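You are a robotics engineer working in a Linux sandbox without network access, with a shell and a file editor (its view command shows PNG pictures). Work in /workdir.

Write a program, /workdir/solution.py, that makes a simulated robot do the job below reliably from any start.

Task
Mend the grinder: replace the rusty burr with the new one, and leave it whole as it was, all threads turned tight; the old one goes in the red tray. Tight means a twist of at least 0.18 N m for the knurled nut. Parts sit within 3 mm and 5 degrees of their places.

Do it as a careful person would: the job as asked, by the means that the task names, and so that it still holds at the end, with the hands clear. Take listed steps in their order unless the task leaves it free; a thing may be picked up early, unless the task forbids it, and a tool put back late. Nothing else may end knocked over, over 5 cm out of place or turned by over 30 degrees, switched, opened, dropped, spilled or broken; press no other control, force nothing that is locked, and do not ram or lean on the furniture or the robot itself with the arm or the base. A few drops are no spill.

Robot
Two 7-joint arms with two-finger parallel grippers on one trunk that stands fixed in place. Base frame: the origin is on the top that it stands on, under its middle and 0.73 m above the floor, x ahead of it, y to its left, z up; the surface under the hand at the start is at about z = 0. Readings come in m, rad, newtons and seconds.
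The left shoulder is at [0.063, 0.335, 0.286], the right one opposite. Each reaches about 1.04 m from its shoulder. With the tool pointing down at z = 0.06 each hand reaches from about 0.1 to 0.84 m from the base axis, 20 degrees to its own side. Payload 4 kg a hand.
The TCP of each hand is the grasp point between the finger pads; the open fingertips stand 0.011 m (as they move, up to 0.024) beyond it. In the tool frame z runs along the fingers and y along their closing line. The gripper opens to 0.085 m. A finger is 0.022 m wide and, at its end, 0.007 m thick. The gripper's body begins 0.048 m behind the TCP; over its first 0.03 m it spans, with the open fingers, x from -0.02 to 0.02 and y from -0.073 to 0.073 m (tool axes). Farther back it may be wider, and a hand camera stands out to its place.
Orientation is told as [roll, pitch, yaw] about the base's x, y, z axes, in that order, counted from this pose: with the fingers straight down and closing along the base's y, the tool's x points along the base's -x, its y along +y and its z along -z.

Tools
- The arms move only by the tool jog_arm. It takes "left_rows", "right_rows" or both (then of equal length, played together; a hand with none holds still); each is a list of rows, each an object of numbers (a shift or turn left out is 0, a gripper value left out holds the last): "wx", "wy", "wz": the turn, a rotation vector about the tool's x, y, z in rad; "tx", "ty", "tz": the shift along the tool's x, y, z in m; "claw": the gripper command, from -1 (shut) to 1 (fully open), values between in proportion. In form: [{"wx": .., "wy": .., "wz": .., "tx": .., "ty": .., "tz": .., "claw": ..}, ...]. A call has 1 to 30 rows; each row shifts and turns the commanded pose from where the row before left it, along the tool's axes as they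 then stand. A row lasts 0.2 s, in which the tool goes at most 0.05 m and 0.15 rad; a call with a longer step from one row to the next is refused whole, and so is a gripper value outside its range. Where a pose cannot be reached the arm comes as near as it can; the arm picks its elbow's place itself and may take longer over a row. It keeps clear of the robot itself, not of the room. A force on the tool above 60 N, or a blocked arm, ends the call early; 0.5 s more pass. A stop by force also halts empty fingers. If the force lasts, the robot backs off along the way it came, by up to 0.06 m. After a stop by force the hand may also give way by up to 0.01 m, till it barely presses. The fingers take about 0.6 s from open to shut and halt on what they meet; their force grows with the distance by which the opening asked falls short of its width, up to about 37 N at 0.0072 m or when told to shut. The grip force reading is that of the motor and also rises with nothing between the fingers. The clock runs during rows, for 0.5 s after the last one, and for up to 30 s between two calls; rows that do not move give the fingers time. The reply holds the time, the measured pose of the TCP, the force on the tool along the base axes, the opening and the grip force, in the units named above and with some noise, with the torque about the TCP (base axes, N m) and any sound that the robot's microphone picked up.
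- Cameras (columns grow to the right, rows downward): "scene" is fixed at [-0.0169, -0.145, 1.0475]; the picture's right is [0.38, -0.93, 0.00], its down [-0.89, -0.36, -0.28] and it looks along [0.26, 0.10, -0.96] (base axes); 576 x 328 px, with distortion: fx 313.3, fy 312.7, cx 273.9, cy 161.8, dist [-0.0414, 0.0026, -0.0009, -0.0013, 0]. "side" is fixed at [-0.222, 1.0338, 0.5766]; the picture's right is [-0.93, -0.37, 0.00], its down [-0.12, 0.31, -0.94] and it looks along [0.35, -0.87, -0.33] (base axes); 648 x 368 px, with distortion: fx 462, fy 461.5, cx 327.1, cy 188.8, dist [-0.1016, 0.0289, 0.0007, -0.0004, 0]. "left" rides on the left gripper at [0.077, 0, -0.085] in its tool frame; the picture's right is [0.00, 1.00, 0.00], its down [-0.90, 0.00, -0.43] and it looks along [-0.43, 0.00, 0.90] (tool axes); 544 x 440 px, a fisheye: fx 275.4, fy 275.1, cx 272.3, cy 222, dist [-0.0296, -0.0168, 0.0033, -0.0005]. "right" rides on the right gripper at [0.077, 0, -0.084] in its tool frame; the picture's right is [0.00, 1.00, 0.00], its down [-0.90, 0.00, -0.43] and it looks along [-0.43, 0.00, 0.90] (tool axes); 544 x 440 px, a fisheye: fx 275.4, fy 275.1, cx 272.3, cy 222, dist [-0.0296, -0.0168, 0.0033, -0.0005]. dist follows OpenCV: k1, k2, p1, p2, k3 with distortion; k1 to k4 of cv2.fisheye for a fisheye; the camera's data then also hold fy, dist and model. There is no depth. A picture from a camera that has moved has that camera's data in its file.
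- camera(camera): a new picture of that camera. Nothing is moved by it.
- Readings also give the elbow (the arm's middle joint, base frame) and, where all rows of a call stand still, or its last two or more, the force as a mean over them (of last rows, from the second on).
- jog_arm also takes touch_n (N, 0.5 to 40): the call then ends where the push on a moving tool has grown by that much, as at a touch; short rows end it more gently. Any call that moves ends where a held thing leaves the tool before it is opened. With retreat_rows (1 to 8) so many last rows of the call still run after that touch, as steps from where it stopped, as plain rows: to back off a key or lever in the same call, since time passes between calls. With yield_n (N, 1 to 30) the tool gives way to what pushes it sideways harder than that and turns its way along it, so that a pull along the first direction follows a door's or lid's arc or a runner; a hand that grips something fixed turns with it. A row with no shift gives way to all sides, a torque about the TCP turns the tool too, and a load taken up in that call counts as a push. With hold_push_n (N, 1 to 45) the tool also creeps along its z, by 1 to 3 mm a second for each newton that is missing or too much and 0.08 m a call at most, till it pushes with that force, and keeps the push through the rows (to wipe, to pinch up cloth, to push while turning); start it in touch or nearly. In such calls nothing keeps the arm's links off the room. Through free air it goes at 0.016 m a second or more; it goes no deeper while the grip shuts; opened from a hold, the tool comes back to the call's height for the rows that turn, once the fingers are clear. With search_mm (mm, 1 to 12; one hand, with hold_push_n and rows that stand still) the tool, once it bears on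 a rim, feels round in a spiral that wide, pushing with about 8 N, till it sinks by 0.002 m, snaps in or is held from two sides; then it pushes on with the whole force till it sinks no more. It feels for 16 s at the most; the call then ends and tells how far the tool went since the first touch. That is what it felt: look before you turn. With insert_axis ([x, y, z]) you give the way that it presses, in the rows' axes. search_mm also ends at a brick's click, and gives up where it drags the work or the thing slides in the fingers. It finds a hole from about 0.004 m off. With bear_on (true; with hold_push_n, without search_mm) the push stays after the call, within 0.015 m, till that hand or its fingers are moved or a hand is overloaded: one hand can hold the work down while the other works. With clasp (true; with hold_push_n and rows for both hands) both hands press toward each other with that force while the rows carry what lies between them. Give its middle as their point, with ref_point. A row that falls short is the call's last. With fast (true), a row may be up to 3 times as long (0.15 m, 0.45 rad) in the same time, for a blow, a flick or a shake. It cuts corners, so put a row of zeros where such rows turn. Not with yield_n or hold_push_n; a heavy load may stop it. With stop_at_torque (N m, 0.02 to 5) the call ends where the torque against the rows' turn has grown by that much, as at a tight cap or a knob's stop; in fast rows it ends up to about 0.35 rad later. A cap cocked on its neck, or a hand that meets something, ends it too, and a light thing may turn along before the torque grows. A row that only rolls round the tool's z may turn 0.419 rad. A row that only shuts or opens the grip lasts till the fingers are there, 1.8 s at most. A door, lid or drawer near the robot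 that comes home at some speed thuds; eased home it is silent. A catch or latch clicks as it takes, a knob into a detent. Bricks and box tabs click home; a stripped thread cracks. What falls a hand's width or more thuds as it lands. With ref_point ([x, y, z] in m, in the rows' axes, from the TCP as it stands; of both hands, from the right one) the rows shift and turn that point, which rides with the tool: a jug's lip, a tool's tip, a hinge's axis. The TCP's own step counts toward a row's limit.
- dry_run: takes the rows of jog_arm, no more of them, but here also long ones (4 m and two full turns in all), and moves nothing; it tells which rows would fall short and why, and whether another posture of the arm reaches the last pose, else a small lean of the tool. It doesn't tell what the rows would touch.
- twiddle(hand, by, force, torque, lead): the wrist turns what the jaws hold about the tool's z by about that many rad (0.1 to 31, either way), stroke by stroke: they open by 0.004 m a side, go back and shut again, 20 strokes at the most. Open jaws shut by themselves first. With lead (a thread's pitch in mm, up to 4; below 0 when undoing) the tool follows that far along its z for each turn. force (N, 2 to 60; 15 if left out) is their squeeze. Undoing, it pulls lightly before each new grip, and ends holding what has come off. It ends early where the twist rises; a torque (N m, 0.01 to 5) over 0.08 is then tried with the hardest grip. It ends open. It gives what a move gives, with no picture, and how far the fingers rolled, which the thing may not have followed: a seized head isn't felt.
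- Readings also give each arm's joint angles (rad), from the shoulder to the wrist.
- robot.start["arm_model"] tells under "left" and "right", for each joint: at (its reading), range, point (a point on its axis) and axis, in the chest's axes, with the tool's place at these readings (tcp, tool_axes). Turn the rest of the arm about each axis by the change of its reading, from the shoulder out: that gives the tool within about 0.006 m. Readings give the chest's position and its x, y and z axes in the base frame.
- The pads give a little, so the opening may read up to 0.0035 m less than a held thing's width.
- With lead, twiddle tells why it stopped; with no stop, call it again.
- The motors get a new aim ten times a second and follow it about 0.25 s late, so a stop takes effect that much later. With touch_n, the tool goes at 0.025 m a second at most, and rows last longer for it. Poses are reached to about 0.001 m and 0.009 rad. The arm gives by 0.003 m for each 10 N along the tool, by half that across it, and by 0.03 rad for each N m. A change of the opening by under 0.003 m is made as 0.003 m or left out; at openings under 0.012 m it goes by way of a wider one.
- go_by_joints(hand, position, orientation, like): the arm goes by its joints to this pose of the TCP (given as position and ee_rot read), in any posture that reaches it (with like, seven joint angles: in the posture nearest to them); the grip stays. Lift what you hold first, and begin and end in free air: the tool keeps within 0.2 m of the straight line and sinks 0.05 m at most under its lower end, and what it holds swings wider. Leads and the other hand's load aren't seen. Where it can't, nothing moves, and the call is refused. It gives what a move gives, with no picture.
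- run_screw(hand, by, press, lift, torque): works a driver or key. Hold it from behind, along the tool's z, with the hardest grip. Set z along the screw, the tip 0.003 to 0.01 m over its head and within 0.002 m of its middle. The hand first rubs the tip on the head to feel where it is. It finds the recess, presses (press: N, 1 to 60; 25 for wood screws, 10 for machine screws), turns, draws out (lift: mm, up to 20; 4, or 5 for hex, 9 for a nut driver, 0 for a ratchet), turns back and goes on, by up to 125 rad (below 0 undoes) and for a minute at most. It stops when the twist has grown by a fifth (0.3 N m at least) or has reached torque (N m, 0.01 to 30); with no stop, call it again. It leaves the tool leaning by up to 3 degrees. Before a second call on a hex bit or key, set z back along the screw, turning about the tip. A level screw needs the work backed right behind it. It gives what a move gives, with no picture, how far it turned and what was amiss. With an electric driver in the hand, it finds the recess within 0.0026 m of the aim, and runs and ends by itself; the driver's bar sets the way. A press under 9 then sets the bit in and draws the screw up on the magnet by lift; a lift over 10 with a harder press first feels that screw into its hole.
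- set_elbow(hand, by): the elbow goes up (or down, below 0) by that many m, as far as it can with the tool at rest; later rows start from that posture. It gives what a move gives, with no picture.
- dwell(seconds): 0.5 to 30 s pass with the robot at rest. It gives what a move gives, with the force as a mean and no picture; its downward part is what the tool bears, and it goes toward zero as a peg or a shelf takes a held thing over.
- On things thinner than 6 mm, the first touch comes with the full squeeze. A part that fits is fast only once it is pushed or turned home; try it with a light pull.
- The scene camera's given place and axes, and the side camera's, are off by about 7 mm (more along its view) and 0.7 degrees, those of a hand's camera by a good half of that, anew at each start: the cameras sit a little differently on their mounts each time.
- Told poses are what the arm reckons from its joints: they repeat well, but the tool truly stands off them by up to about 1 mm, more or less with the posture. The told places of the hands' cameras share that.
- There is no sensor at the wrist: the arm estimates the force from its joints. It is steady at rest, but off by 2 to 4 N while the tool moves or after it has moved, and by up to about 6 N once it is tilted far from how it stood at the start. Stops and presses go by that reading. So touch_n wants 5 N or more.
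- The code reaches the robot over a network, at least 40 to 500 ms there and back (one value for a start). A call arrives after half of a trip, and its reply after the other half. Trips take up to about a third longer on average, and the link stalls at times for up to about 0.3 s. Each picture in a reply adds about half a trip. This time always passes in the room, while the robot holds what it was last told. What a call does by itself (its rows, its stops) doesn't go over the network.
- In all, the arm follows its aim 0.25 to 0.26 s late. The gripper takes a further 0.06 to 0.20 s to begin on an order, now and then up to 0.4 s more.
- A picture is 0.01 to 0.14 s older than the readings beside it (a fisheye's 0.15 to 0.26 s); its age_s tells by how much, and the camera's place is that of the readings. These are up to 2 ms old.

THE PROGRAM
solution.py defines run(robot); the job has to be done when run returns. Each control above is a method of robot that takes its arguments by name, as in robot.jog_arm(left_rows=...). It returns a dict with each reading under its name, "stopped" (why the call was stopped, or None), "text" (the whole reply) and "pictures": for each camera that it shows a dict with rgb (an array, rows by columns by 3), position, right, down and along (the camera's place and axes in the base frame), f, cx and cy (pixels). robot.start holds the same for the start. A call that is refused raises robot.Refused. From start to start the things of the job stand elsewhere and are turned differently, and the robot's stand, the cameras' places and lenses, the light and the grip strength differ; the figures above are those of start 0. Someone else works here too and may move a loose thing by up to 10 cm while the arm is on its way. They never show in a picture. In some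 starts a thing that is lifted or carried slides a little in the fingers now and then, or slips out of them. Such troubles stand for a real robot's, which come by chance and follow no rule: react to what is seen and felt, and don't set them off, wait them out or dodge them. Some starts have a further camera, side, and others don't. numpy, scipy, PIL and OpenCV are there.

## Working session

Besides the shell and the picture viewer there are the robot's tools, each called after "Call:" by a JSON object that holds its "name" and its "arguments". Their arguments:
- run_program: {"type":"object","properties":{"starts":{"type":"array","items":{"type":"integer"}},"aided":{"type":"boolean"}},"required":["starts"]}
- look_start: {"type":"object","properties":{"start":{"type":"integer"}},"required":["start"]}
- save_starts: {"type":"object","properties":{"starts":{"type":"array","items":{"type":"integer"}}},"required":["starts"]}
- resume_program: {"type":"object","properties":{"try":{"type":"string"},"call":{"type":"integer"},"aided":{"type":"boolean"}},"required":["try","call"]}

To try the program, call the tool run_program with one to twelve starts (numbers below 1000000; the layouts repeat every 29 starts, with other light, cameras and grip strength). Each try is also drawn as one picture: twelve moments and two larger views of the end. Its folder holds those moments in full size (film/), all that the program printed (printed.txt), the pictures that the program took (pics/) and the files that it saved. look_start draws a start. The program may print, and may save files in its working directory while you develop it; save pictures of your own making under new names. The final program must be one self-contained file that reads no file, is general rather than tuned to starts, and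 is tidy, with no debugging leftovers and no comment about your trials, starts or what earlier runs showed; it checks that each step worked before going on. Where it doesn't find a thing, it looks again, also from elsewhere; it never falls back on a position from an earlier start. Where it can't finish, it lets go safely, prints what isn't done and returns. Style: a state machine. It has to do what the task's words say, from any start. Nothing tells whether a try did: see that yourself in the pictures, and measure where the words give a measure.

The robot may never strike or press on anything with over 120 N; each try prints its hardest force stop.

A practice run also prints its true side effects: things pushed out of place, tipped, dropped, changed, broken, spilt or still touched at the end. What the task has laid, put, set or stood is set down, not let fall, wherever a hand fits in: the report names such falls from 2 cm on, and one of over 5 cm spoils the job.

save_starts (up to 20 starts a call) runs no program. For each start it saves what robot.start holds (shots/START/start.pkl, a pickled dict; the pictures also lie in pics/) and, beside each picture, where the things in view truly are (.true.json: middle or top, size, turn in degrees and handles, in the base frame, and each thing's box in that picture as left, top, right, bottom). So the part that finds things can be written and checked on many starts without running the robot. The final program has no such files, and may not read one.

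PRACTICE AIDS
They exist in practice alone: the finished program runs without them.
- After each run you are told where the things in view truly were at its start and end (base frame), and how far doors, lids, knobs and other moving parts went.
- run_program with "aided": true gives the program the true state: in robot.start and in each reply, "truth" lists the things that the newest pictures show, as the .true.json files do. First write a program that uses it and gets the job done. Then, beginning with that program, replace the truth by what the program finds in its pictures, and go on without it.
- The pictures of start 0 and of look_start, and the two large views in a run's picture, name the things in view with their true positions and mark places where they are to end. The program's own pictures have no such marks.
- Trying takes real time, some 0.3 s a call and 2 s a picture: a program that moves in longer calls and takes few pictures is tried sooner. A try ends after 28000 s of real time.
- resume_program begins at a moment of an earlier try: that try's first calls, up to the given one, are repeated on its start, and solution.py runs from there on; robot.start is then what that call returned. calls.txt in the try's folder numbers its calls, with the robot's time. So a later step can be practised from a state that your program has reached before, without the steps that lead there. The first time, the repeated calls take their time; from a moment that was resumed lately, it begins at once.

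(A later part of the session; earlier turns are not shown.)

Call:
{"name": "run_program", "arguments": {"starts": [4,5,7,9], "aided": true}}

```text
start 4: the program ran to its end; ended at 208 s after 102 calls; force stops 0; side effects: none; picture: runs/014_start4/film.png
truly, at the start (base frame, m): iron spice grinder middle [0.214, 0.003, 0.089], turned 88.0 degrees; new burr middle [0.224, 0.229, 0.019], turned -114.0 degrees; ring burr middle [0.214, 0.003, 0.082], turned 88.0 degrees; brass hopper middle [0.214, 0.003, 0.112], turned 88.0 degrees; hopper lid middle [0.214, 0.003, 0.14], turned 88.0 degrees; grinder crank middle [0.216, 0.041, 0.17], turned 88.0 degrees; knurled nut middle [0.214, 0.003, 0.172], turned 88.0 degrees; scrap top [0.213, -0.294, 0.004], turned -72.0 degrees; grinder leaflet middle [0.549, -0.03, 0.303], turned -90.0 degrees; coffee mill drawer middle [0.59, 0.243, 0.214], slid to -0.0 (shut 0.0, open 0.07); coffee mill middle [0.59, 0.27, 0.253], turned 0.0 degrees; coffee mill crank middle [0.648, 0.27, 0.358], turned to -0.0 degrees (shut 0.0, open 360.0); blue spares dish middle [0.224, 0.229, 0.006], turned -114.0 degrees; sponge middle [0.72, 0.17, 0.186], turned 170.0 degrees; red tray middle [0.213, -0.294, 0.011], turned -72.0 degrees
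truly, at the end (base frame, m): iron spice grinder middle [0.214, 0.003, 0.089], turned 88.0 degrees; new burr middle [0.224, 0.229, 0.019], turned -114.0 degrees; ring burr middle [0.214, 0.003, 0.082], turned 88.0 degrees; brass hopper middle [0.214, 0.003, 0.112], turned 88.0 degrees; hopper lid middle [0.215, 0.002, 0.141], turned 88.0 degrees; grinder crank middle [0.216, 0.041, 0.168], turned 88.0 degrees; knurled nut middle [0.288, -0.143, 0.013], turned -169.0 degrees; scrap top [0.213, -0.294, 0.004], turned -72.0 degrees; red tray middle [0.213, -0.294, 0.011], turned -72.0 degrees; cover board middle [0.34, -0.238, -0.123], turned -90.0 degrees; teal tray middle [0.143, -0.24, -0.115], turned 0.0 degrees; pepper mill crank middle [0.585, 0.51, 0.314], turned to 0.0 degrees (shut 0.0, open 360.0); pepper mill middle [0.55, 0.51, 0.23], turned 0.0 degrees; grinder leaflet middle [0.549, -0.03, 0.303], turned -90.0 degrees; blue spares dish middle [0.224, 0.229, 0.006], turned -114.0 degrees; coffee mill crank middle [0.648, 0.27, 0.358], turned to -0.0 degrees (shut 0.0, open 360.0)
truly, parts that move: coffee mill drawer slides from 0 (shut) to 70 (open) mm: -0 at the start, -0 to -0 on the way, -0 at the end; coffee mill crank turns from 0 (shut) to 360 (open) degrees: -0 at the start, -0 to -0 on the way, -0 at the end; pepper mill crank turns from 0 (shut) to 360 (open) degrees: 0 at the start, 0 to 0 on the way, 0 at the end
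,0.8] Tz-0.15 g47.9 q[0.7,0.7,-0.4,0.1]
  #99 204s 5 {touch_n: 12} [284.5,-121.7,40.8] [0.1,-21.0,-80.0] F[0.5,-1.8,2.7] Tz-0.14 g47.9 q[0.7,0.7,-0.4,0.1] TOUCH
  #100 205s 1  [284.9,-120.0,45.5] [0.4,-22.1,-79.9] F[-2.1,2.6,14.9] Tz-0.12 g0.0 q[0.8,0.7,-0.4,0.1]
  #101 206s 2  [284.8,-120.0,45.5] [0.4,-22.1,-79.9] F[-2.1,2.6,15.1] Tz-0.11 g0.0 q[0.8,0.7,-0.4,0.1]
  #102 208s 4  [284.9,-123.0,69.1] [0.2,-21.8,-79.9] F[0.5,-0.9,-0.1] Tz-0.2 g0.0 q[0.7,0.6,-0.4,0.2] STOP:stopped in row 3 (right hand): the held thing left the tool; the commanded pose is now the measured one
PROBE Trouble('stopped in row 3 (right hand): the held thing left the tool; the commanded pose is now the measured one')
.
.
.
.
.
.
.
.
.
.
.
.
.
.
.
.
.
.
.
.
.
.
.
.
.
.
.
.
.
.
.
.
.
.
.
.
.
.
.
.
.
.
.
.
.
.
.
.
.
.
.
.
.
.
.
.
.
.
.
.
.
.
.
.
.
.
.
.
.
.
.
.
.
.
.
.
.
.
.
.
.
.
.
.
.
.
.
.
.
.
.
.
.
.
.
.
.
.
.
.
.
.
.
.
.
.
.
.
.
.
.
.
.
.
.
.
.
.
.
.
.
.
.
.
.
.
.
.
.
.
.
.
.
.
.
.
.
.
.
.
.
.
.
.
.
.
.
.
.
.
.
.
.
.
.
.
.
.
.
.
.
.
.
.
.
.
.
.
.
.
.
.
.
.
.
.
.
.
.
.
.
.
.
.
.
.
.
.
.
.
.
.
.
.
.
.
.
.
.
.
.
.
.
.
.
.
.
.
.
.
.
.
.
.
.
.
.
.
.
.
.
.
.
.
.
.
.
.
.
.
.
.
.
.
.
.
.
.
.
.
.
.
.
.
.
.
.
.
.
.
.
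.
.
.
.
.
.
.
.
.
.
.
.
.
.
.
.
.
.
.
.
.
.
.
.
.
.
.
.
.
.
.
.
.
.
.
.
.
.
.
.
.
.
.
.
.
.
.
.
.
.
.
.
.
.
.
.
.
.
.
.
.
.
.
.
.
.
.
.
.
.
.
.
.
.
.
.
.
.
.
.
.
.
.
.
.
.
.
.
.
.
.
.
.
.
.
.
.
.
.
.
.
.
.
.
.
.
.
.
.
.
.
.
.
.
.
.
.
.
.
.
.
.
.
.
.
.
.
.
.
.
.
.
.
.
.
.
.
.
.
.
.
.
.
.
.
.
.
.
.
.
.
.
.
.
.
.
.
.
.
.
.
.
.
.
.
.
.
.
.
.
.
.
.
.
.
.
.
.
.
.
.
.
.
.
.
.
.
.
.
.
.
.
.
.
.
.
.
.
.
.
.
.
.
.
.
.
.
.
.
.
.
.
.
.
.
.
.
.
.
.
.
.
.
.
.
.
.
.
.
.
.
.
.
.
.
.
.
.
.
.
.
.
.
.
.
.
.
.
.
.
.
.
.
.
.
.
.
.
.
.
.
.
.
.
.
.
.
.
.
.
.
.
.
.
.
.
.
.
.
.
.
.
.
.
.
.
.
.
.
.
.
.
.
.
.
.
.
.
.
.
.
.
.
.
.
.
.
.
.
.
.
.
.
.
.
.
.
.
.
.
.
.
.
.
.
.
.
.
.
.
.
.
.
.
.
.
.
.
.
.
.
.
.
.
.
.
.
.
.
.
.
.
.
.
.
.
.
.
.
.
.
.
.
.
.
.
.
.
.
.
.
.
.
.
.
.
.
.
.
.
.
.
.
.
.
.
.
.
.
.
.
.
.
.
.
.
.
.
.
.
.
.
.
.
.
.
.
.
.
.
.
.
.
.
.
.
.
.
.
.
.
.
.
.
.
.
.
.
.
.
.
.
.
.
.
.
.
.
.
.
.
.
.
.
.
.
.
.
.
.
.
.
.
.
.
.
.
.
.
.
.
.
.
.
.
.
.
.
.
.
.
.
.
.
.
.
.
.
.
.
.
.
.
.
.
.
.
.
.
.
.
.
.
.
.
.
.
.
.
.
.
.
.
.
.
.
.
.
.
.
.
.
.
.
.
.
.
.
.
.
.
.
.
.
.
.
.
.
.
.
.
.
.
.
.
.
.
.
.
.
.
.
.
.
.
.
.
.
.
.
.
.
.
.
.
.
.
.
.
.
.
.
.
.
.
.
.
.
.
.
.
.
.
.
.
.
.
.
.
.
.
.
.
.
.
.
.
.
.
.
.
.
.
.
.
.
.
.
.
.
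.
.
.
.
.
.
.
.
.
.
.
.
.
.
.
.
.
.
.
.
.
.
.
.
.
.
.
.
.
.
.
.
.
.
.
.
.
.
.
.
.
.
.
.
.
.
.
.
.

start 5: the program ran to its end; ended at 854 s after 498 calls; force stops 0; side effects: sg ring is still touched; picture: runs/014_start5/film.png
truly, at the start (base frame, m): iron spice grinder middle [0.303, 0.082, 0.089], turned 114.0 degrees; new burr middle [0.19, 0.285, 0.019], turned -89.0 degrees; ring burr middle [0.303, 0.082, 0.082], turned 114.0 degrees; brass hopper middle [0.303, 0.082, 0.112], turned 114.0 degrees; hopper lid middle [0.303, 0.082, 0.14], turned 114.0 degrees; grinder crank middle [0.287, 0.116, 0.17], turned 114.0 degrees; knurled nut middle [0.303, 0.082, 0.172], turned 114.0 degrees; scrap top [0.203, -0.273, 0.004], turned -111.0 degrees; grinder leaflet middle [0.547, -0.028, 0.303], turned -91.0 degrees; coffee mill drawer middle [0.59, 0.243, 0.214], slid to -0.0 (shut 0.0, open 0.07); coffee mill middle [0.59, 0.27, 0.253], turned 0.0 degrees; coffee mill crank middle [0.648, 0.27, 0.358], turned to -0.0 degrees (shut 0.0, open 360.0); pepper mill crank middle [0.585, 0.51, 0.314], turned to 0.0 degrees (shut 0.0, open 360.0); blue spares dish middle [0.19, 0.285, 0.006], turned -89.0 degrees; pepper mill middle [0.55, 0.51, 0.23], turned 0.0 degrees; sponge middle [0.72, 0.17, 0.186], turned 170.0 degrees
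truly, at the end (base frame, m): iron spice grinder middle [0.302, 0.082, 0.089], turned 114.0 degrees; new burr middle [0.19, 0.285, 0.019], turned -89.0 degrees; ring burr middle [0.366, 0.343, 0.027], turned 139.0 degrees; brass hopper middle [0.368, 0.286, 0.025], turned 156.0 degrees; hopper lid middle [0.369, 0.2, 0.01], turned 145.0 degrees; grinder crank middle [0.13, 0.108, 0.02], turned 91.0 degrees; knurled nut middle [0.14, -0.002, 0.008], turned 109.0 degrees; rusty burr middle [0.302, 0.082, 0.085], turned 114.0 degrees; scrap top [0.203, -0.273, 0.004], turned -111.0 degrees; blue spares dish middle [0.19, 0.285, 0.006], turned -89.0 degrees; coffee mill middle [0.59, 0.27, 0.253], turned 0.0 degrees; coffee mill drawer middle [0.59, 0.243, 0.214], slid to -0.0 (shut 0.0, open 0.07); pepper mill crank middle [0.585, 0.51, 0.314], turned to 0.0 degrees (shut 0.0, open 360.0); pepper mill middle [0.55, 0.51, 0.23], turned 0.0 degrees; wooden tea tray middle [0.26, 0.262, -0.283], turned -90.0 degrees; teapot lid middle [0.138, 0.337, -0.271], turned -90.0 degrees
truly, parts that move: coffee mill drawer slides from 0 (shut) to 70 (open) mm: -0 at the start, -0 to -0 on the way, -0 at the end; coffee mill crank turns from 0 (shut) to 360 (open) degrees: -0 at the start, -0 to -0 on the way, -0 at the end; pepper mill crank turns from 0 (shut) to 360 (open) degrees: 0 at the start, 0 to 0 on the way, 0 at the end
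6] >>right hand out of reach,approached as far as the arm can: row 1 (row 1: joint 4 at its end (1 is at the shoulder); short by 0.02 m and 0.017 rad)
  #497 853s 2  [367.0,340.0,50.7] [0.6,0.9,-79.6] F[1.3,-2.3,-1.8] Tz0.08 g45.9 q[1.1,1.5,-0.5,0.6] >>right hand out of reach,approached as far as the arm can: row 1 (row 1: joint 4 at its end (1 is at the shoulder); short by 0.012 m and 0.017 rad)
  #498 854s 2  [366.7,341.3,44.0] [0.6,0.9,-80.1] F[1.2,-1.1,-1.3] Tz0.02 g45.9 q[1.1,1.5,-0.5,0.6] >>right hand out of reach,approached as far as the arm can: row 1 (row 1: joint 4 at its end (1 is at the shoulder); short by 0.009 m and 0.017 rad)
PROBE Trouble('the arm does not get to its pose')
.
.
.
.
.
.
.
.
.
.
.
.
.
.
.
.
.
.
.
.
.
.
.
.
.
.
.
.
.
.
.
.
.
.
.
.
.
.
.
.
.
.
.
.
.
.
.
.
.
.
.
.
.
.
.
.
.
.
.
.
.
.
.
.
.
.
.
.
.
.
.
.
.
.
.
.
.
.
.
.
.
.
.
.
.
.
.
.
.
.
.
.
.
.
.
.
.
.
.
.
.
.
.
.
.
.
.
.
.
.
.
.
.
.
.
.
.
.
.
.
.
.
.
.
.
.
.
.
.
.
.
.
.
.
.
.
.
.
.
.
.
.
.
.
.
.
.
.
.
.
.
.
.
.
.
.
.
.
.
.
.
.
.
.
.
.
.
.
.
.
.
.
.
.
.
.
.
.
.
.
.
.
.
.
.
.
.
.
.
.
.
.
.
.
.
.
.
.
.
.
.
.
.
.
.
.
.
.
.
.
.
.
.
.
.
.
.
.
.
.
.
.
.
.
.
.
.
.
.
.
.
.
.
.
.
.
.
.
.
.
.
.
.
.
.
.
.
.
.
.
.
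.
.
.
.
.
.
.
.
.
.
.
.
.
.
.
.
.
.
.
.
.
.
.
.
.
.
.
.
.
.
.
.
.
.
.
.
.
.
.
.
.
.
.
.
.
.
.
.
.
.
.
.
.
.
.
.
.
.
.
.
.
.
.
.
.
.
.
.
.
.
.
.
.
.
.
.
.
.
.
.
.
.
.
.
.
.
.
.
.
.
.
.
.
.
.
.
.
.
.
.
.
.
.
.
.
.
.
.
.
.
.
.
.
.
.
.
.
.
.
.
.
.
.
.
.
.
.
.
.
.
.
.
.
.
.
.
.
.
.
.
.
.
.
.
.
.
.
.
.
.
.
.
.
.
.
.
.
.
.
.
.
.
.
.
.
.
.
.
.
.
.
.
.
.
.
.
.
.
.
.
.
.
.
.
.
.
.
.
.
.
.
.
.
.
.
.
.
.
.
.
.
.
.
.
.
.
.
.
.
.
.
.
.
.
.
.
.
.
.
.
.
.
.
.
.
.
.
.
.
.
.
.
.
.
.
.
.
.
.
.
.
.
.
.
.
.
.
.
.
.
.
.
.
.
.
.
.
.
.
.
.
.
.
.
.
.
.
.
.
.
.
.
.
.
.
.
.
.
.
.
.
.
.
.
.
.
.
.
.
.
.
.
.
.
.
.
.
.
.
.
.
.
.
.
.
.
.
.
.
.
.
.
.
.
.
.
.
.
.
.
.
.
.
.
.
.
.
.
.
.
.
.
.
.
.
.
.
.
.
.
.
.
.
.
.
.
.
.
.
.
.
.
.
.
.
.
.
.
.
.
.
.
.
.
.
.
.
.
.
.
.
.
.
.
.
.
.
.
.
.
.
.
.
.
.
.
.
.
.
.
.
.
.
.
.
.
.
.
.
.
.
.
.
.
.
.
.
.
.
.
.
.
.
.
.
.
.
.
.
.
.
.
.
.
.
.
.
.
.
.
.
.
.
.
.
.
.
.
.
.
.
.
.
.
.
.
.
.
.
.
.
.
.
.
.
.
.
.
.
.
.
.
.
.
.
.
.
.
.
.
.
.
.
.
.
.
.
.
.
.
.
.
.
.
.
.
.
.
.
.
.
.
.
.
.
.
.
.
.
.
.
.
.
.
.
.
.
.
.
.
.
.
.
.
.
.
.
.
.
.
.
.
.
.
.
.
.
.
.
.
.
.
.
.
.
.
.
.
.
.
.
.
.
.
.
.
.
.
.
.
.
.
.
.
.
.
.
.
.
.
.
.
.
.
.
.
.
.
.
.
.
.
.
.
.
.
.
.
.
.
.
.
.
.
.
.
.
.
.
.
.
.
.
.
.
.
.
.
.
.
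.
.
.
.
.
.
.
.
.
.
.
.
.
.
.
.
.
.
.
.
.
.
.
.
.
.
.
.
.
.
.
.
.
.
.
.
.
.
.
.
.
.
.
.
.
.
.
.
.

start 7: the program ran to its end; ended at 779 s after 489 calls; force stops 0; side effects: sg ring is still touched; picture: runs/014_start7/film.png
truly, at the start (base frame, m): iron spice grinder middle [0.252, 0.036, 0.089], turned 93.0 degrees; new burr middle [0.183, 0.282, 0.019], turned -82.0 degrees; ring burr middle [0.252, 0.036, 0.082], turned 93.0 degrees; brass hopper middle [0.252, 0.036, 0.112], turned 93.0 degrees; hopper lid middle [0.252, 0.036, 0.14], turned 93.0 degrees; grinder crank middle [0.25, 0.074, 0.17], turned 93.0 degrees; knurled nut middle [0.252, 0.036, 0.172], turned 93.0 degrees; scrap top [0.206, -0.289, 0.004], turned -92.0 degrees; coffee mill drawer middle [0.59, 0.243, 0.214], slid to -0.0 (shut 0.0, open 0.07); coffee mill middle [0.59, 0.27, 0.253], turned 0.0 degrees; coffee mill crank middle [0.648, 0.27, 0.358], turned to -0.0 degrees (shut 0.0, open 360.0); grinder leaflet middle [0.557, -0.025, 0.303], turned -90.0 degrees; sponge middle [0.72, 0.17, 0.186], turned 170.0 degrees; pepper mill crank middle [0.585, 0.51, 0.314], turned to 0.0 degrees (shut 0.0, open 360.0); pepper mill middle [0.55, 0.51, 0.23], turned 0.0 degrees; blue spares dish middle [0.183, 0.282, 0.006], turned -82.0 degrees
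truly, at the end (base frame, m): iron spice grinder middle [0.253, 0.035, 0.089], turned 94.0 degrees; new burr middle [0.183, 0.282, 0.019], turned -82.0 degrees; ring burr middle [0.367, 0.342, 0.028], turned 112.0 degrees; brass hopper middle [0.371, 0.279, 0.025], turned 111.0 degrees; hopper lid middle [0.369, 0.198, 0.01], turned 85.0 degrees; grinder crank middle [0.131, 0.108, 0.02], turned 90.0 degrees; knurled nut middle [0.139, -0.001, 0.008], turned 125.0 degrees; rusty burr middle [0.253, 0.036, 0.085], turned 94.0 degrees; scrap top [0.206, -0.289, 0.004], turned -92.0 degrees; blue spares dish middle [0.183, 0.282, 0.006], turned -82.0 degrees; coffee mill middle [0.59, 0.27, 0.253], turned 0.0 degrees; coffee mill drawer middle [0.59, 0.243, 0.214], slid to -0.0 (shut 0.0, open 0.07); pepper mill crank middle [0.585, 0.51, 0.314], turned to 0.0 degrees (shut 0.0, open 360.0); pepper mill middle [0.55, 0.51, 0.23], turned 0.0 degrees; coffee mill crank middle [0.648, 0.27, 0.358], turned to -0.0 degrees (shut 0.0, open 360.0); sponge middle [0.72, 0.17, 0.186], turned 170.0 degrees
truly, parts that move: coffee mill drawer slides from 0 (shut) to 70 (open) mm: -0 at the start, -0 to -0 on the way, -0 at the end; coffee mill crank turns from 0 (shut) to 360 (open) degrees: -0 at the start, -0 to -0 on the way, -0 at the end; pepper mill crank turns from 0 (shut) to 360 (open) degrees: 0 at the start, 0 to 0 on the way, 0 at the end
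>>right hand out of reach,approached as far as the arm can: row 1 (row 1: joint 4 at its end (1 is at the shoulder); short by 0.019 m and 0.017 rad)
  #488 778s 2  [366.7,339.7,51.3] [0.5,0.9,-80.0] F[-0.2,-1.8,-2.9] Tz0.09 g45.9 q[1.1,1.5,-0.5,0.6] >>right hand out of reach,approached as far as the arm can: row 1 (row 1: joint 4 at its end (1 is at the shoulder); short by 0.012 m and 0.017 rad)
  #489 779s 2  [366.9,340.6,44.6] [0.5,1.0,-80.1] F[-2.1,-0.4,-3.3] Tz0.16 g45.9 q[1.1,1.5,-0.5,0.6] >>right hand out of reach,approached as far as the arm can: row 1 (row 1: joint 4 at its end (1 is at the shoulder); short by 0.009 m and 0.017 rad)
PROBE Trouble('the arm does not get to its pose')
.
.
.
.
.
.
.
.
.
.
.
.
.
.
.
.
.
.
.
.
.
.
.
.
.
.
.
.
.
.
.
.
.
.
.
.
.
.
.
.
.
.
.
.
.
.
.
.
.
.
.
.
.
.
.
.
.
.
.
.
.
.
.
.
.
.
.
.
.
.
.
.
.
.
.
.
.
.
.
.
.
.
.
.
.
.
.
.
.
.
.
.
.
.
.
.
.
.
.
.
.
.
.
.
.
.
.
.
.
.
.
.
.
.
.
.
.
.
.
.
.
.
.
.
.
.
.
.
.
.
.
.
.
.
.
.
.
.
.
.
.
.
.
.
.
.
.
.
.
.
.
.
.
.
.
.
.
.
.
.
.
.
.
.
.
.
.
.
.
.
.
.
.
.
.
.
.
.
.
.
.
.
.
.
.
.
.
.
.
.
.
.
.
.
.
.
.
.
.
.
.
.
.
.
.
.
.
.
.
.
.
.
.
.
.
.
.
.
.
.
.
.
.
.
.
.
.
.
.
.
.
.
.
.
.
.
.
.
.
.
.
.
.
.
.
.
.
.
.
.
.
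.
.
.
.
.
.
.
.
.
.
.
.
.
.
.
.
.
.
.
.
.
.
.
.
.
.
.
.
.
.
.
.
.
.
.
.
.
.
.
.
.
.
.
.
.
.
.
.
.
.
.
.
.
.
.
.
.
.
.
.
.
.
.
.
.
.
.
.
.
.
.
.
.
.
.
.
.
.
.
.
.
.
.
.
.
.
.
.
.
.
.
.
.
.
.
.
.
.
.
.
.
.
.
.
.
.
.
.
.
.
.
.
.
.
.
.
.
.
.
.
.
.
.
.
.
.
.
.
.
.
.
.
.
.
.
.
.
.
.
.
.
.
.
.
.
.
.
.
.
.
.
.
.
.
.
.
.
.
.
.
.
.
.
.
.
.
.
.
.
.
.
.
.
.
.
.
.
.
.
.
.
.
.
.
.
.
.
.
.
.
.
.
.
.
.
.
.
.
.
.
.
.
.
.
.
.
.
.
.
.
.
.
.
.
.
.
.
.
.
.
.
.
.
.
.
.
.
.
.
.
.
.
.
.
.
.
.
.
.
.
.
.
.
.
.
.
.
.
.
.
.
.
.
.
.
.
.
.
.
.
.
.
.
.
.
.
.
.
.
.
.
.
.
.
.
.
.
.
.
.
.
.
.
.
.
.
.
.
.
.
.
.
.
.
.
.
.
.
.
.
.
.
.
.
.
.
.
.
.
.
.
.
.
.
.
.
.
.
.
.
.
.
.
.
.
.
.
.
.
.
.
.
.
.
.
.
.
.
.
.
.
.
.
.
.
.
.
.
.
.
.
.
.
.
.
.
.
.
.
.
.
.
.
.
.
.
.
.
.
.
.
.
.
.
.
.
.
.
.
.
.
.
.
.
.
.
.
.
.
.
.
.
.
.
.
.
.
.
.
.
.
.
.
.
.
.
.
.
.
.
.
.
.
.
.
.
.
.
.
.
.
.
.
.
.
.
.
.
.
.
.
.
.
.
.
.
.
.
.
.
.
.
.
.
.
.
.
.
.
.
.
.
.
.
.
.
.
.
.
.
.
.
.
.
.
.
.
.
.
.
.
.
.
.
.
.
.
.
.
.
.
.
.
.
.
.
.
.
.
.
.
.
.
.
.
.
.
.
.
.
.
.
.
.
.
.
.
.
.
.
.
.
.
.
.
.
.
.
.
.
.
.
.
.
.
.
.
.
.
.
.
.
.
.
.
.
.
.
.
.
.
.
.
.
.
.
.
.
.
.
.
.
.
.
.
.
.
.
.
.
.
.
.
.
.
.
.
.
.
.
.
.
.
.
.
.
.
.
.
.
.
.
.
.
.
.
.
.
.
.
.
.
.
.
.
.
.
.
.
.
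.
.
.
.
.
.
.
.
.
.
.
.
.
.
.
.
.
.
.
.
.
.
.
.
.
.
.
.
.
.
.
.
.
.
.
.
.
.
.
.
.
.
.
.
.
.
.
.
.

start 9: the program ran to its end; ended at 869 s after 487 calls; force stops 0; side effects: sg ring is still touched; picture: runs/014_start9/film.png
truly, at the start (base frame, m): iron spice grinder middle [0.252, 0.045, 0.089], turned 93.0 degrees; new burr middle [0.222, 0.245, 0.019], turned -86.0 degrees; ring burr middle [0.252, 0.045, 0.082], turned 93.0 degrees; brass hopper middle [0.252, 0.045, 0.112], turned 93.0 degrees; hopper lid middle [0.252, 0.045, 0.14], turned 93.0 degrees; grinder crank middle [0.25, 0.083, 0.17], turned 93.0 degrees; knurled nut middle [0.252, 0.045, 0.172], turned 93.0 degrees; scrap top [0.193, -0.293, 0.004], turned -85.0 degrees; grinder leaflet middle [0.557, -0.025, 0.303], turned -90.0 degrees; coffee mill drawer middle [0.59, 0.243, 0.214], slid to -0.0 (shut 0.0, open 0.07); coffee mill middle [0.59, 0.27, 0.253], turned 0.0 degrees; coffee mill crank middle [0.648, 0.27, 0.358], turned to -0.0 degrees (shut 0.0, open 360.0); blue spares dish middle [0.222, 0.245, 0.006], turned -86.0 degrees; red tray middle [0.193, -0.293, 0.011], turned -85.0 degrees
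truly, at the end (base frame, m): iron spice grinder middle [0.252, 0.045, 0.089], turned 93.0 degrees; new burr middle [0.222, 0.245, 0.019], turned -86.0 degrees; ring burr middle [0.368, 0.34, 0.028], turned 105.0 degrees; brass hopper middle [0.37, 0.274, 0.025], turned 69.0 degrees; hopper lid middle [0.37, 0.2, 0.01], turned 86.0 degrees; grinder crank middle [0.131, 0.108, 0.02], turned 89.0 degrees; knurled nut middle [0.141, 0.0, 0.008], turned 121.0 degrees; rusty burr middle [0.253, 0.045, 0.085], turned 93.0 degrees; scrap top [0.193, -0.293, 0.004], turned -85.0 degrees; blue spares dish middle [0.222, 0.245, 0.006], turned -86.0 degrees; coffee mill middle [0.59, 0.27, 0.253], turned 0.0 degrees; coffee mill drawer middle [0.59, 0.243, 0.214], slid to -0.0 (shut 0.0, open 0.07); pepper mill crank middle [0.585, 0.51, 0.314], turned to 0.0 degrees (shut 0.0, open 360.0); pepper mill middle [0.55, 0.51, 0.23], turned 0.0 degrees; coffee mill crank middle [0.648, 0.27, 0.358], turned to -0.0 degrees (shut 0.0, open 360.0)
truly, parts that move: coffee mill drawer slides from 0 (shut) to 70 (open) mm: -0 at the start, -0 to -0 on the way, -0 at the end; coffee mill crank turns from 0 (shut) to 360 (open) degrees: -0 at the start, -0 to -0 on the way, -0 at the end; pepper mill crank turns from 0 (shut) to 360 (open) degrees: 0 at the start, 0 to 0 on the way, 0 at the end
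,0.6] >>right hand out of reach,approached as far as the arm can: row 1 (row 1: joint 4 at its end (1 is at the shoulder); short by 0.019 m and 0.017 rad)
  #486 868s 2  [367.2,340.0,51.4] [0.7,0.9,-80.3] F[0.2,1.1,0.1] Tz0.15 g45.1 q[1.1,1.5,-0.5,0.6] >>right hand out of reach,approached as far as the arm can: row 1 (row 1: joint 4 at its end (1 is at the shoulder); short by 0.012 m and 0.017 rad)
  #487 869s 2  [367.0,341.3,45.0] [0.7,0.9,-79.8] F[1.3,0.3,1.6] Tz0.07 g45.1 q[1.1,1.5,-0.5,0.6] >>right hand out of reach,approached as far as the arm can: row 1 (row 1: joint 4 at its end (1 is at the shoulder); short by 0.009 m and 0.017 rad)
PROBE Trouble('the arm does not get to its pose')
.
.
.
.
.
.
.
.
.
.
.
.
.
.
.
.
.
.
.
.
.
.
.
.
.
.
.
.
.
.
.
.
.
.
.
.
.
.
.
.
.
.
.
.
.
.
.
.
.
.
.
.
.
.
.
.
.
.
.
.
.
.
.
.
.
.
.
.
.
.
.
.
.
.
.
.
.
.
.
.
.
.
.
.
.
.
.
.
.
.
.
.
.
.
.
.
.
.
.
.
.
.
.
.
.
.
.
.
.
.
.
.
.
.
.
.
.
.
.
.
.
.
.
.
.
.
.
.
.
.
.
.
.
.
.
.
.
.
.
.
.
.
.
.
.
.
.
.
.
.
.
.
.
.
.
.
.
.
.
.
.
.
.
.
.
.
.
.
.
.
.
.
.
.
.
.
.
.
.
.
.
.
.
.
.
.
.
.
.
.
.
.
.
.
.
.
.
.
.
.
.
.
.
.
.
.
.
.
.
.
.
.
.
.
.
.
.
.
.
.
.
.
.
.
.
.
.
.
.
.
.
.
.
.
.
.
.
.
.
.
.
.
.
.
.
.
.
.
.
.
.
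.
.
.
.
.
.
.
.
.
.
.
.
.
.
.
.
.
.
.
.
.
.
.
.
.
.
.
.
.
.
.
.
.
.
.
.
.
.
.
.
.
.
.
.
.
.
.
.
.
.
.
.
.
.
.
.
.
.
.
.
.
.
.
.
.
.
.
.
.
.
.
.
.
.
.
.
.
.
.
.
.
.
.
.
.
.
.
.
.
.
.
.
.
.
.
.
.
.
.
.
.
.
.
.
.
.
.
.
.
.
.
.
.
.
.
.
.
.
.
.
.
.
.
.
.
.
.
.
.
.
.
.
.
.
.
.
.
.
.
.
.
.
.
.
.
.
.
.
.
.
.
.
.
.
.
.
.
.
.
.
.
.
.
.
.
.
.
.
.
.
.
.
.
.
.
.
.
.
.
.
.
.
.
.
.
.
.
.
.
.
.
.
.
.
.
.
.
.
.
.
.
.
.
.
.
.
.
.
.
.
.
.
.
.
.
.
.
.
.
.
.
.
.
.
.
.
.
.
.
.
.
.
.
.
.
.
.
.
.
.
.
.
.
.
.
.
.
.
.
.
.
.
.
.
.
.
.
.
.
.
.
.
.
.
.
.
.
.
.
.
.
.
.
.
.
.
.
.
.
.
.
.
.
.
.
.
.
.
.
.
.
.
.
.
.
.
.
.
.
.
.
.
.
.
.
.
.
.
.
.
.
.
.
.
.
.
.
.
.
.
.
.
.
.
.
.
.
.
.
.
.
.
.
.
.
.
.
.
.
.
.
.
.
.
.
.
.
.
.
.
.
.
.
.
.
.
.
.
.
.
.
.
.
.
.
.
.
.
.
.
.
.
.
.
.
.
.
.
.
.
.
.
.
.
.
.
.
.
.
.
.
.
.
.
.
.
.
.
.
.
.
.
.
.
.
.
.
.
.
.
.
.
.
.
.
.
.
.
.
.
.
.
.
.
.
.
.
.
.
.
.
.
.
.
.
.
.
.
.
.
.
.
.
.
.
.
.
.
.
.
.
.
.
.
.
.
.
.
.
.
.
.
.
.
.
.
.
.
.
.
.
.
.
.
.
.
.
.
.
.
.
.
.
.
.
.
.
.
.
.
.
.
.
.
.
.
.
.
.
.
.
.
.
.
.
.
.
.
.
.
.
.
.
.
.
.
.
.
.
.
.
.
.
.
.
.
.
.
.
.
.
.
.
.
.
.
.
.
.
.
.
.
.
.
.
.
.
.
.
.
.
.
.
.
.
.
.
.
.
.
.
.
.
.
.
.
.
.
.
.
.
.
.
.
.
.
.
.
.
.
.
.
.
.
.
.
.
.
.
.
.
.
.
.
.
.
.
.
.
.
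.
.
.
.
.
.
.
.
.
.
.
.
.
.
.
.
.
.
.
.
.
.
.
.
.
.
.
.
.
.
.
.
.
.
.
.
.
.
.
.
.
.
.
.
.
.
.
.
.
```

```bash
cd /workdir; ls; cat build.py; wc -l src/*.py dev/*.py; cat src/a_head.py src/b_view.py
```

```text
build.py
dev
pics
runs
shots
solution.py
src
start0
summ.py
import sys
src=''.join(open('/workdir/src/'+f).read() for f in ('a_head.py','b_view.py','c_arm.py','d_room.py','e_job.py'))
open('/workdir/dev/main.py','w').write(src)
a=sys.argv[1:]
if a and a[0]!='final':
    res=[x for x in a if x.endswith('.pkl')]; extra=[x for x in a if x.endswith('.py')]
    src+='\nRESUME=%r\n'%(open(res[0],'rb').read() if res else None)
    import re
    body=src.split('# ---- states')[1].split('# ---- steps')[0]
    src+='STATES_DBG=%r\n'%[n for n in re.findall(r'def (\w+)\(self\)',body) if n!='choose']
    src+=open('/workdir/dev/dbg.py').read()
    for e in extra: src+='\n'+open(e).read()
open('/workdir/solution.py','w').write(src)
    66 src/a_head.py
   159 src/b_view.py
   145 src/c_arm.py
    51 src/d_room.py
   595 src/e_job.py
    56 dev/base.py
    73 dev/dbg.py
    13 dev/e1.py
    27 dev/e2.py
    19 dev/e3.py
    11 dev/e4.py
    85 dev/e5.py
    91 dev/e6.py
    18 dev/geo.py
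  1016 dev/main.py
    16 dev/mont.py
    30 dev/p1.py
    59 dev/p2.py
    29 dev/vis0.py
  2559 total
"""Mend the spice grinder: swap its rusty cone burr for the new one.

The grinder is a stack on a fixed shaft: cone burr, ring burr, hopper, lid, crank and knurled nut.
The right arm does the work. Its hand is mostly tilted so that the hand camera looks straight down
on the grasp point, where every part shows as a set of concentric circles.
Lengths are in metres, angles in radians, places in the robot's base frame.
"""
from dataclasses import dataclass

import cv2
import numpy as np
from scipy.optimize import least_squares
from scipy.spatial.transform import Rotation

UP = np.array([0.0, 0.0, 1.0])


# ---------------------------------------------------------------- the things

@dataclass(frozen=True)
class Part:
    """A round part. Heights count from its foot, except seat and mouth, which count from the table."""
    name: str
    seat: float      # where its foot rests on the grinder
    mouth: float     # where its foot enters what guides it to the seat
    height: float
    radius: float
    width: float     # between the pads
    hold: float      # where the fingers' lowest point goes
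    circles: tuple   # (radius, height) of the edges that show from above


SHAFT_TOP = 0.177
OLD_BURR = Part("rusty burr", 0.070, SHAFT_TOP, 0.030, 0.016, 0.015, 0.022, ((0.0041, 0.030), (0.0160, 0.004)))
NEW_BURR = Part("new burr", 0.070, SHAFT_TOP, 0.030, 0.016, 0.015, 0.022, ((0.0079, 0.030), (0.0040, 0.030)))
RING = Part("ring burr", 0.070, 0.076, 0.024, 0.023, 0.045, 0.009, ((0.0220, 0.024), (0.0186, 0.024)))
HOPPER = Part("hopper", 0.087, 0.094, 0.050, 0.027, 0.053, 0.025, ((0.0262, 0.050), (0.0238, 0.050)))
LID = Part("lid", 0.131, SHAFT_TOP, 0.019, 0.027, 0.053, 0.007, ((0.0260, 0.0155), (0.0039, 0.019)))
CRANK = Part("crank", 0.150, SHAFT_TOP, 0.014, 0.011, 0.021, 0.003, ((0.0106, 0.014), (0.0040, 0.014)))
NUT = Part("nut", 0.171, SHAFT_TOP, 0.016, 0.013, 0.026, 0.004, ((0.0128, 0.016), (0.0040, 0.016)))

BASE_CIRCLES = ((0.055, 0.0095),)
NUT_HOME = 0.164           # the nut's foot when it is tight
PITCH = 0.00125
KNOB_OUT, KNOB_RADIUS, KNOB_HEIGHT = 0.075, 0.0115, 0.040
TRAY_SIDE, DISH_SIDE, TRAY_FLOOR = 0.11, 0.09, 0.004


def level(angle):
    """The horizontal unit vector(s) of a heading."""
    angle = np.asarray(angle, float)
    return np.stack([np.cos(angle), np.sin(angle), np.zeros_like(angle)], -1)


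def wrap(angle, period=2 * np.pi):
    return (angle + period / 2) % period - period / 2


def at_height(point, z):
    return np.array([point[0], point[1], z])


def apart(a, b):
    """The horizontal distance between points."""
    return np.linalg.norm((np.asarray(a) - np.asarray(b))[..., :2], axis=-1)


# ---------------------------------------------------------------- seeing

@dataclass
class Sighting:
    foot: np.ndarray
    support: float   # the share of the expected edges that was found
    size: float      # the radius of the first circle as seen, over its nominal one


class View:
    """A picture of a hand camera. The mount corrects the camera's told place and axes."""

    def __init__(self, picture, mount):
        self.picture = picture
        self.image = cv2.GaussianBlur(picture["rgb"].astype(np.float32), (0, 0), 0.6)
        self.remount(mount)

    def remount(self, mount):
        axes = np.stack([self.picture[key] for key in ("right", "down", "along")], 1)
        self.origin = self.picture["position"] + axes @ mount[:3]
        self.axes = axes @ Rotation.from_rotvec(mount[3:]).as_matrix()

    def project(self, points):
        picture = self.picture
        rays = (points - self.origin) @ self.axes
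        off_axis = np.hypot(rays[..., 0], rays[..., 1]) + 1e-12
        angle = np.minimum(np.arctan2(off_axis, rays[..., 2]), 1.5)
        scale = angle * np.polyval([*picture["dist"][3::-1], 1.0], angle ** 2) / off_axis
        return rays[..., :2] * scale[..., None] * (picture["f"], picture["fy"]) + (picture["cx"], picture["cy"])

    def sample(self, pixels):
        """The colours at a two-dimensional array of pixel places; black outside the picture."""
        return cv2.remap(self.image, pixels.astype(np.float32), None, cv2.INTER_CUBIC)

    def pixel_size(self, point):
        return np.linalg.norm(point - self.origin) / self.picture["f"]

    def plan(self, centre, cells, cell):
        """The level plane round a point as seen from above: its colours and its points."""
        steps = np.arange(-cells, cells + 1) * cell
        points = centre + np.stack([*np.meshgrid(steps, steps), np.zeros((len(steps),) * 2)], -1)
        return self.sample(self.project(points)), points

    def circle_scores(self, circles, foot, reach):
        """For places round a foot: how well the picture's edges run along these circles (up to 1)."""
        cell = self.pixel_size(foot + UP * circles[0][1])
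        cells = int(reach / cell) + 1
        angles = np.arange(360) * np.pi / 180
        total = 0.0
        for radius, height in circles:
            pad = int(radius / cell) + 2
            colours, points = self.plan(foot + UP * height, cells + pad, cell)
            gx, gy = (cv2.Sobel(colours, cv2.CV_32F, *order) / 8 for order in ((1, 0), (0, 1)))
            energy = (gx * gx + gy * gy).sum(2) + 100
            spots = np.round(pad + level(angles)[:, :2] * radius / cell).astype(int)
            for field, weights in (((gx * gx - gy * gy).sum(2), np.cos(2 * angles)),
                                   ((2 * gx * gy).sum(2), np.sin(2 * angles))):
                kernel = np.zeros((2 * pad + 1,) * 2, np.float32)
                np.add.at(kernel, (spots[:, 1], spots[:, 0]), weights / len(angles))
                total = total + cv2.filter2D(field / energy, -1, kernel)[pad:-pad, pad:-pad]
        return total / len(circles), points[pad:-pad, pad:-pad] - UP * height

    def edges(self, centre, radius, reach):
        """The strongest edge within reach pixels of each point of a circle: (directions, pixels, normals)."""
        outward = level(np.arange(72) * np.pi / 36)
        pixels = self.project(centre + radius * outward)
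        along = self.project(centre + radius * outward + 1e-4 * np.cross(UP, outward)) - pixels
        normals = along[:, ::-1] * (1, -1) / np.linalg.norm(along, axis=1, keepdims=True)
        offsets = np.arange(-reach - 0.5, reach + 0.51, 0.125)
        colours = self.sample(pixels[:, None] + offsets[:, None] * normals[:, None])
        contrast = np.linalg.norm(colours[:, 8:] - colours[:, :-8], axis=2)
        best = contrast.argmax(1)
        clear = (best > 0) & (best < contrast.shape[1] - 1) & (contrast.max(1) > 7)
        return outward[clear], (pixels + offsets[best + 4, None] * normals)[clear], normals[clear]

    def misfit(self, centre, radius, edges):
        outward, pixels, normals = edges
        return ((self.project(centre + radius * outward) - pixels) * normals).sum(1)

    def fit(self, circles, foot, free=np.eye(3)[:2]):
        """Fit circles to the edges near them, shifting their foot along the free directions."""
        radii, heights = np.array(circles).T
        cell = self.pixel_size(foot + UP * heights[0])
        state = np.zeros(len(free) + len(circles))

        def shapes(x):
            centres = foot + cell * x[:len(free)] @ free + heights[:, None] * UP
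            return list(zip(centres, radii + cell * x[len(free):]))

        def misfits(x):
            return [self.misfit(*shape, edge) for shape, edge in zip(shapes(x), found)]

        for reach in (3.0, 2.0, 1.5):
            found = [self.edges(*shape, reach) for shape in shapes(state)]
            state = least_squares(lambda x: np.concatenate([*misfits(x), 0.01 * x, 0.5 * x[len(free):]]),
                                  state, loss="soft_l1", f_scale=0.4).x
        support = np.mean([(abs(misfit) < 0.7).sum() / 72 for misfit in misfits(state)])
        centre, radius = shapes(state)[0]
        return Sighting(centre - UP * heights[0], support, radius / radii[0])

    def find(self, circles, foot, reach):
        """The best match for these circles within reach of a foot."""
        scores, feet = self.circle_scores(circles, foot, reach)
        return self.fit(circles, feet.reshape(-1, 3)[scores.argmax()])

    def patches(self, colour, z):
        """The patches of a colour on the table, largest first, as (middle, short side, long side)."""
        cell = 0.002
        colours, points = self.plan(at_height(TABLE.mean(0), z), 220, cell)
        on_table = ((points[..., :2] > TABLE[0]) & (points[..., :2] < TABLE[1])).all(2)
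        mask = (colour(*np.moveaxis(colours, 2, 0)) & on_table).astype(np.uint8)
        mask = cv2.morphologyEx(mask, cv2.MORPH_OPEN, np.ones((2, 2), np.uint8), anchor=(0, 0))
        mask = cv2.morphologyEx(mask, cv2.MORPH_CLOSE, np.ones((7, 7), np.uint8))
        outlines, _ = cv2.findContours(mask, cv2.RETR_EXTERNAL, cv2.CHAIN_APPROX_SIMPLE)
        boxes = [cv2.minAreaRect(outline) for outline in sorted(outlines, key=cv2.contourArea, reverse=True)]
        return [(points[0, 0] + cell * np.array([*middle, 0]), cell * min(sides), cell * max(sides))
                for middle, sides, _ in boxes]

    def surrounded(self, foot, colour):
        """Whether a colour shows ahead of, behind and beside a place."""
        colours = self.sample(self.project(foot + 0.026 * level(np.arange(24) * np.pi / 12)[None]))
        shown = colour(*np.moveaxis(colours, 2, 0))[0]
        return (shown & np.roll(shown, 12)).sum() >= 4

    def crank_heading(self, foot):
        """The way that the crank's arm points from its hub, and how clear that is."""
        headings = np.radians(np.arange(0, 360, 0.5))
        out, across = level(headings)[:, None], level(headings + np.pi / 2)[:, None]
        arm = foot + UP * 0.011 + np.linspace(0.02, 0.055, 15)[:, None] * out

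        def strip(offset):
            return self.sample(self.project(arm + offset * across))

        sides = [np.median(np.linalg.norm(strip(side * 0.0035) - strip(side * 0.0075), axis=2), 1)
                 for side in (1, -1)]
        knob = foot + UP * (KNOB_HEIGHT - KNOB_RADIUS) + KNOB_OUT * out + 0.006 * level(np.arange(8) * np.pi / 4)
        brown = is_brown(*np.moveaxis(self.sample(self.project(knob)), 2, 0)).mean(1)
        scores = np.minimum(*sides) * brown
        best = headings[scores.argmax()]
        weights = np.maximum(scores - 0.6 * scores.max(), 0) * (abs(wrap(headings - best)) < 0.2) + 1e-9
        return best + np.average(wrap(headings - best), weights=weights), scores.max()


def is_green(red, green, blue):
    return (green > 1.15 * red + 3) & (green > blue)


def is_blue(red, green, blue):
    return (blue > 1.3 * red + 10) & (blue > 1.15 * green + 15)


def is_red(red, green, blue):
    return (red > 1.3 * green + 20) & (red - green > 3.5 * (green - blue))


def is_brown(red, green, blue):
    return (red > 1.2 * green + 5) & (red - green > 1.3 * (green - blue)) & (green < 140)
```

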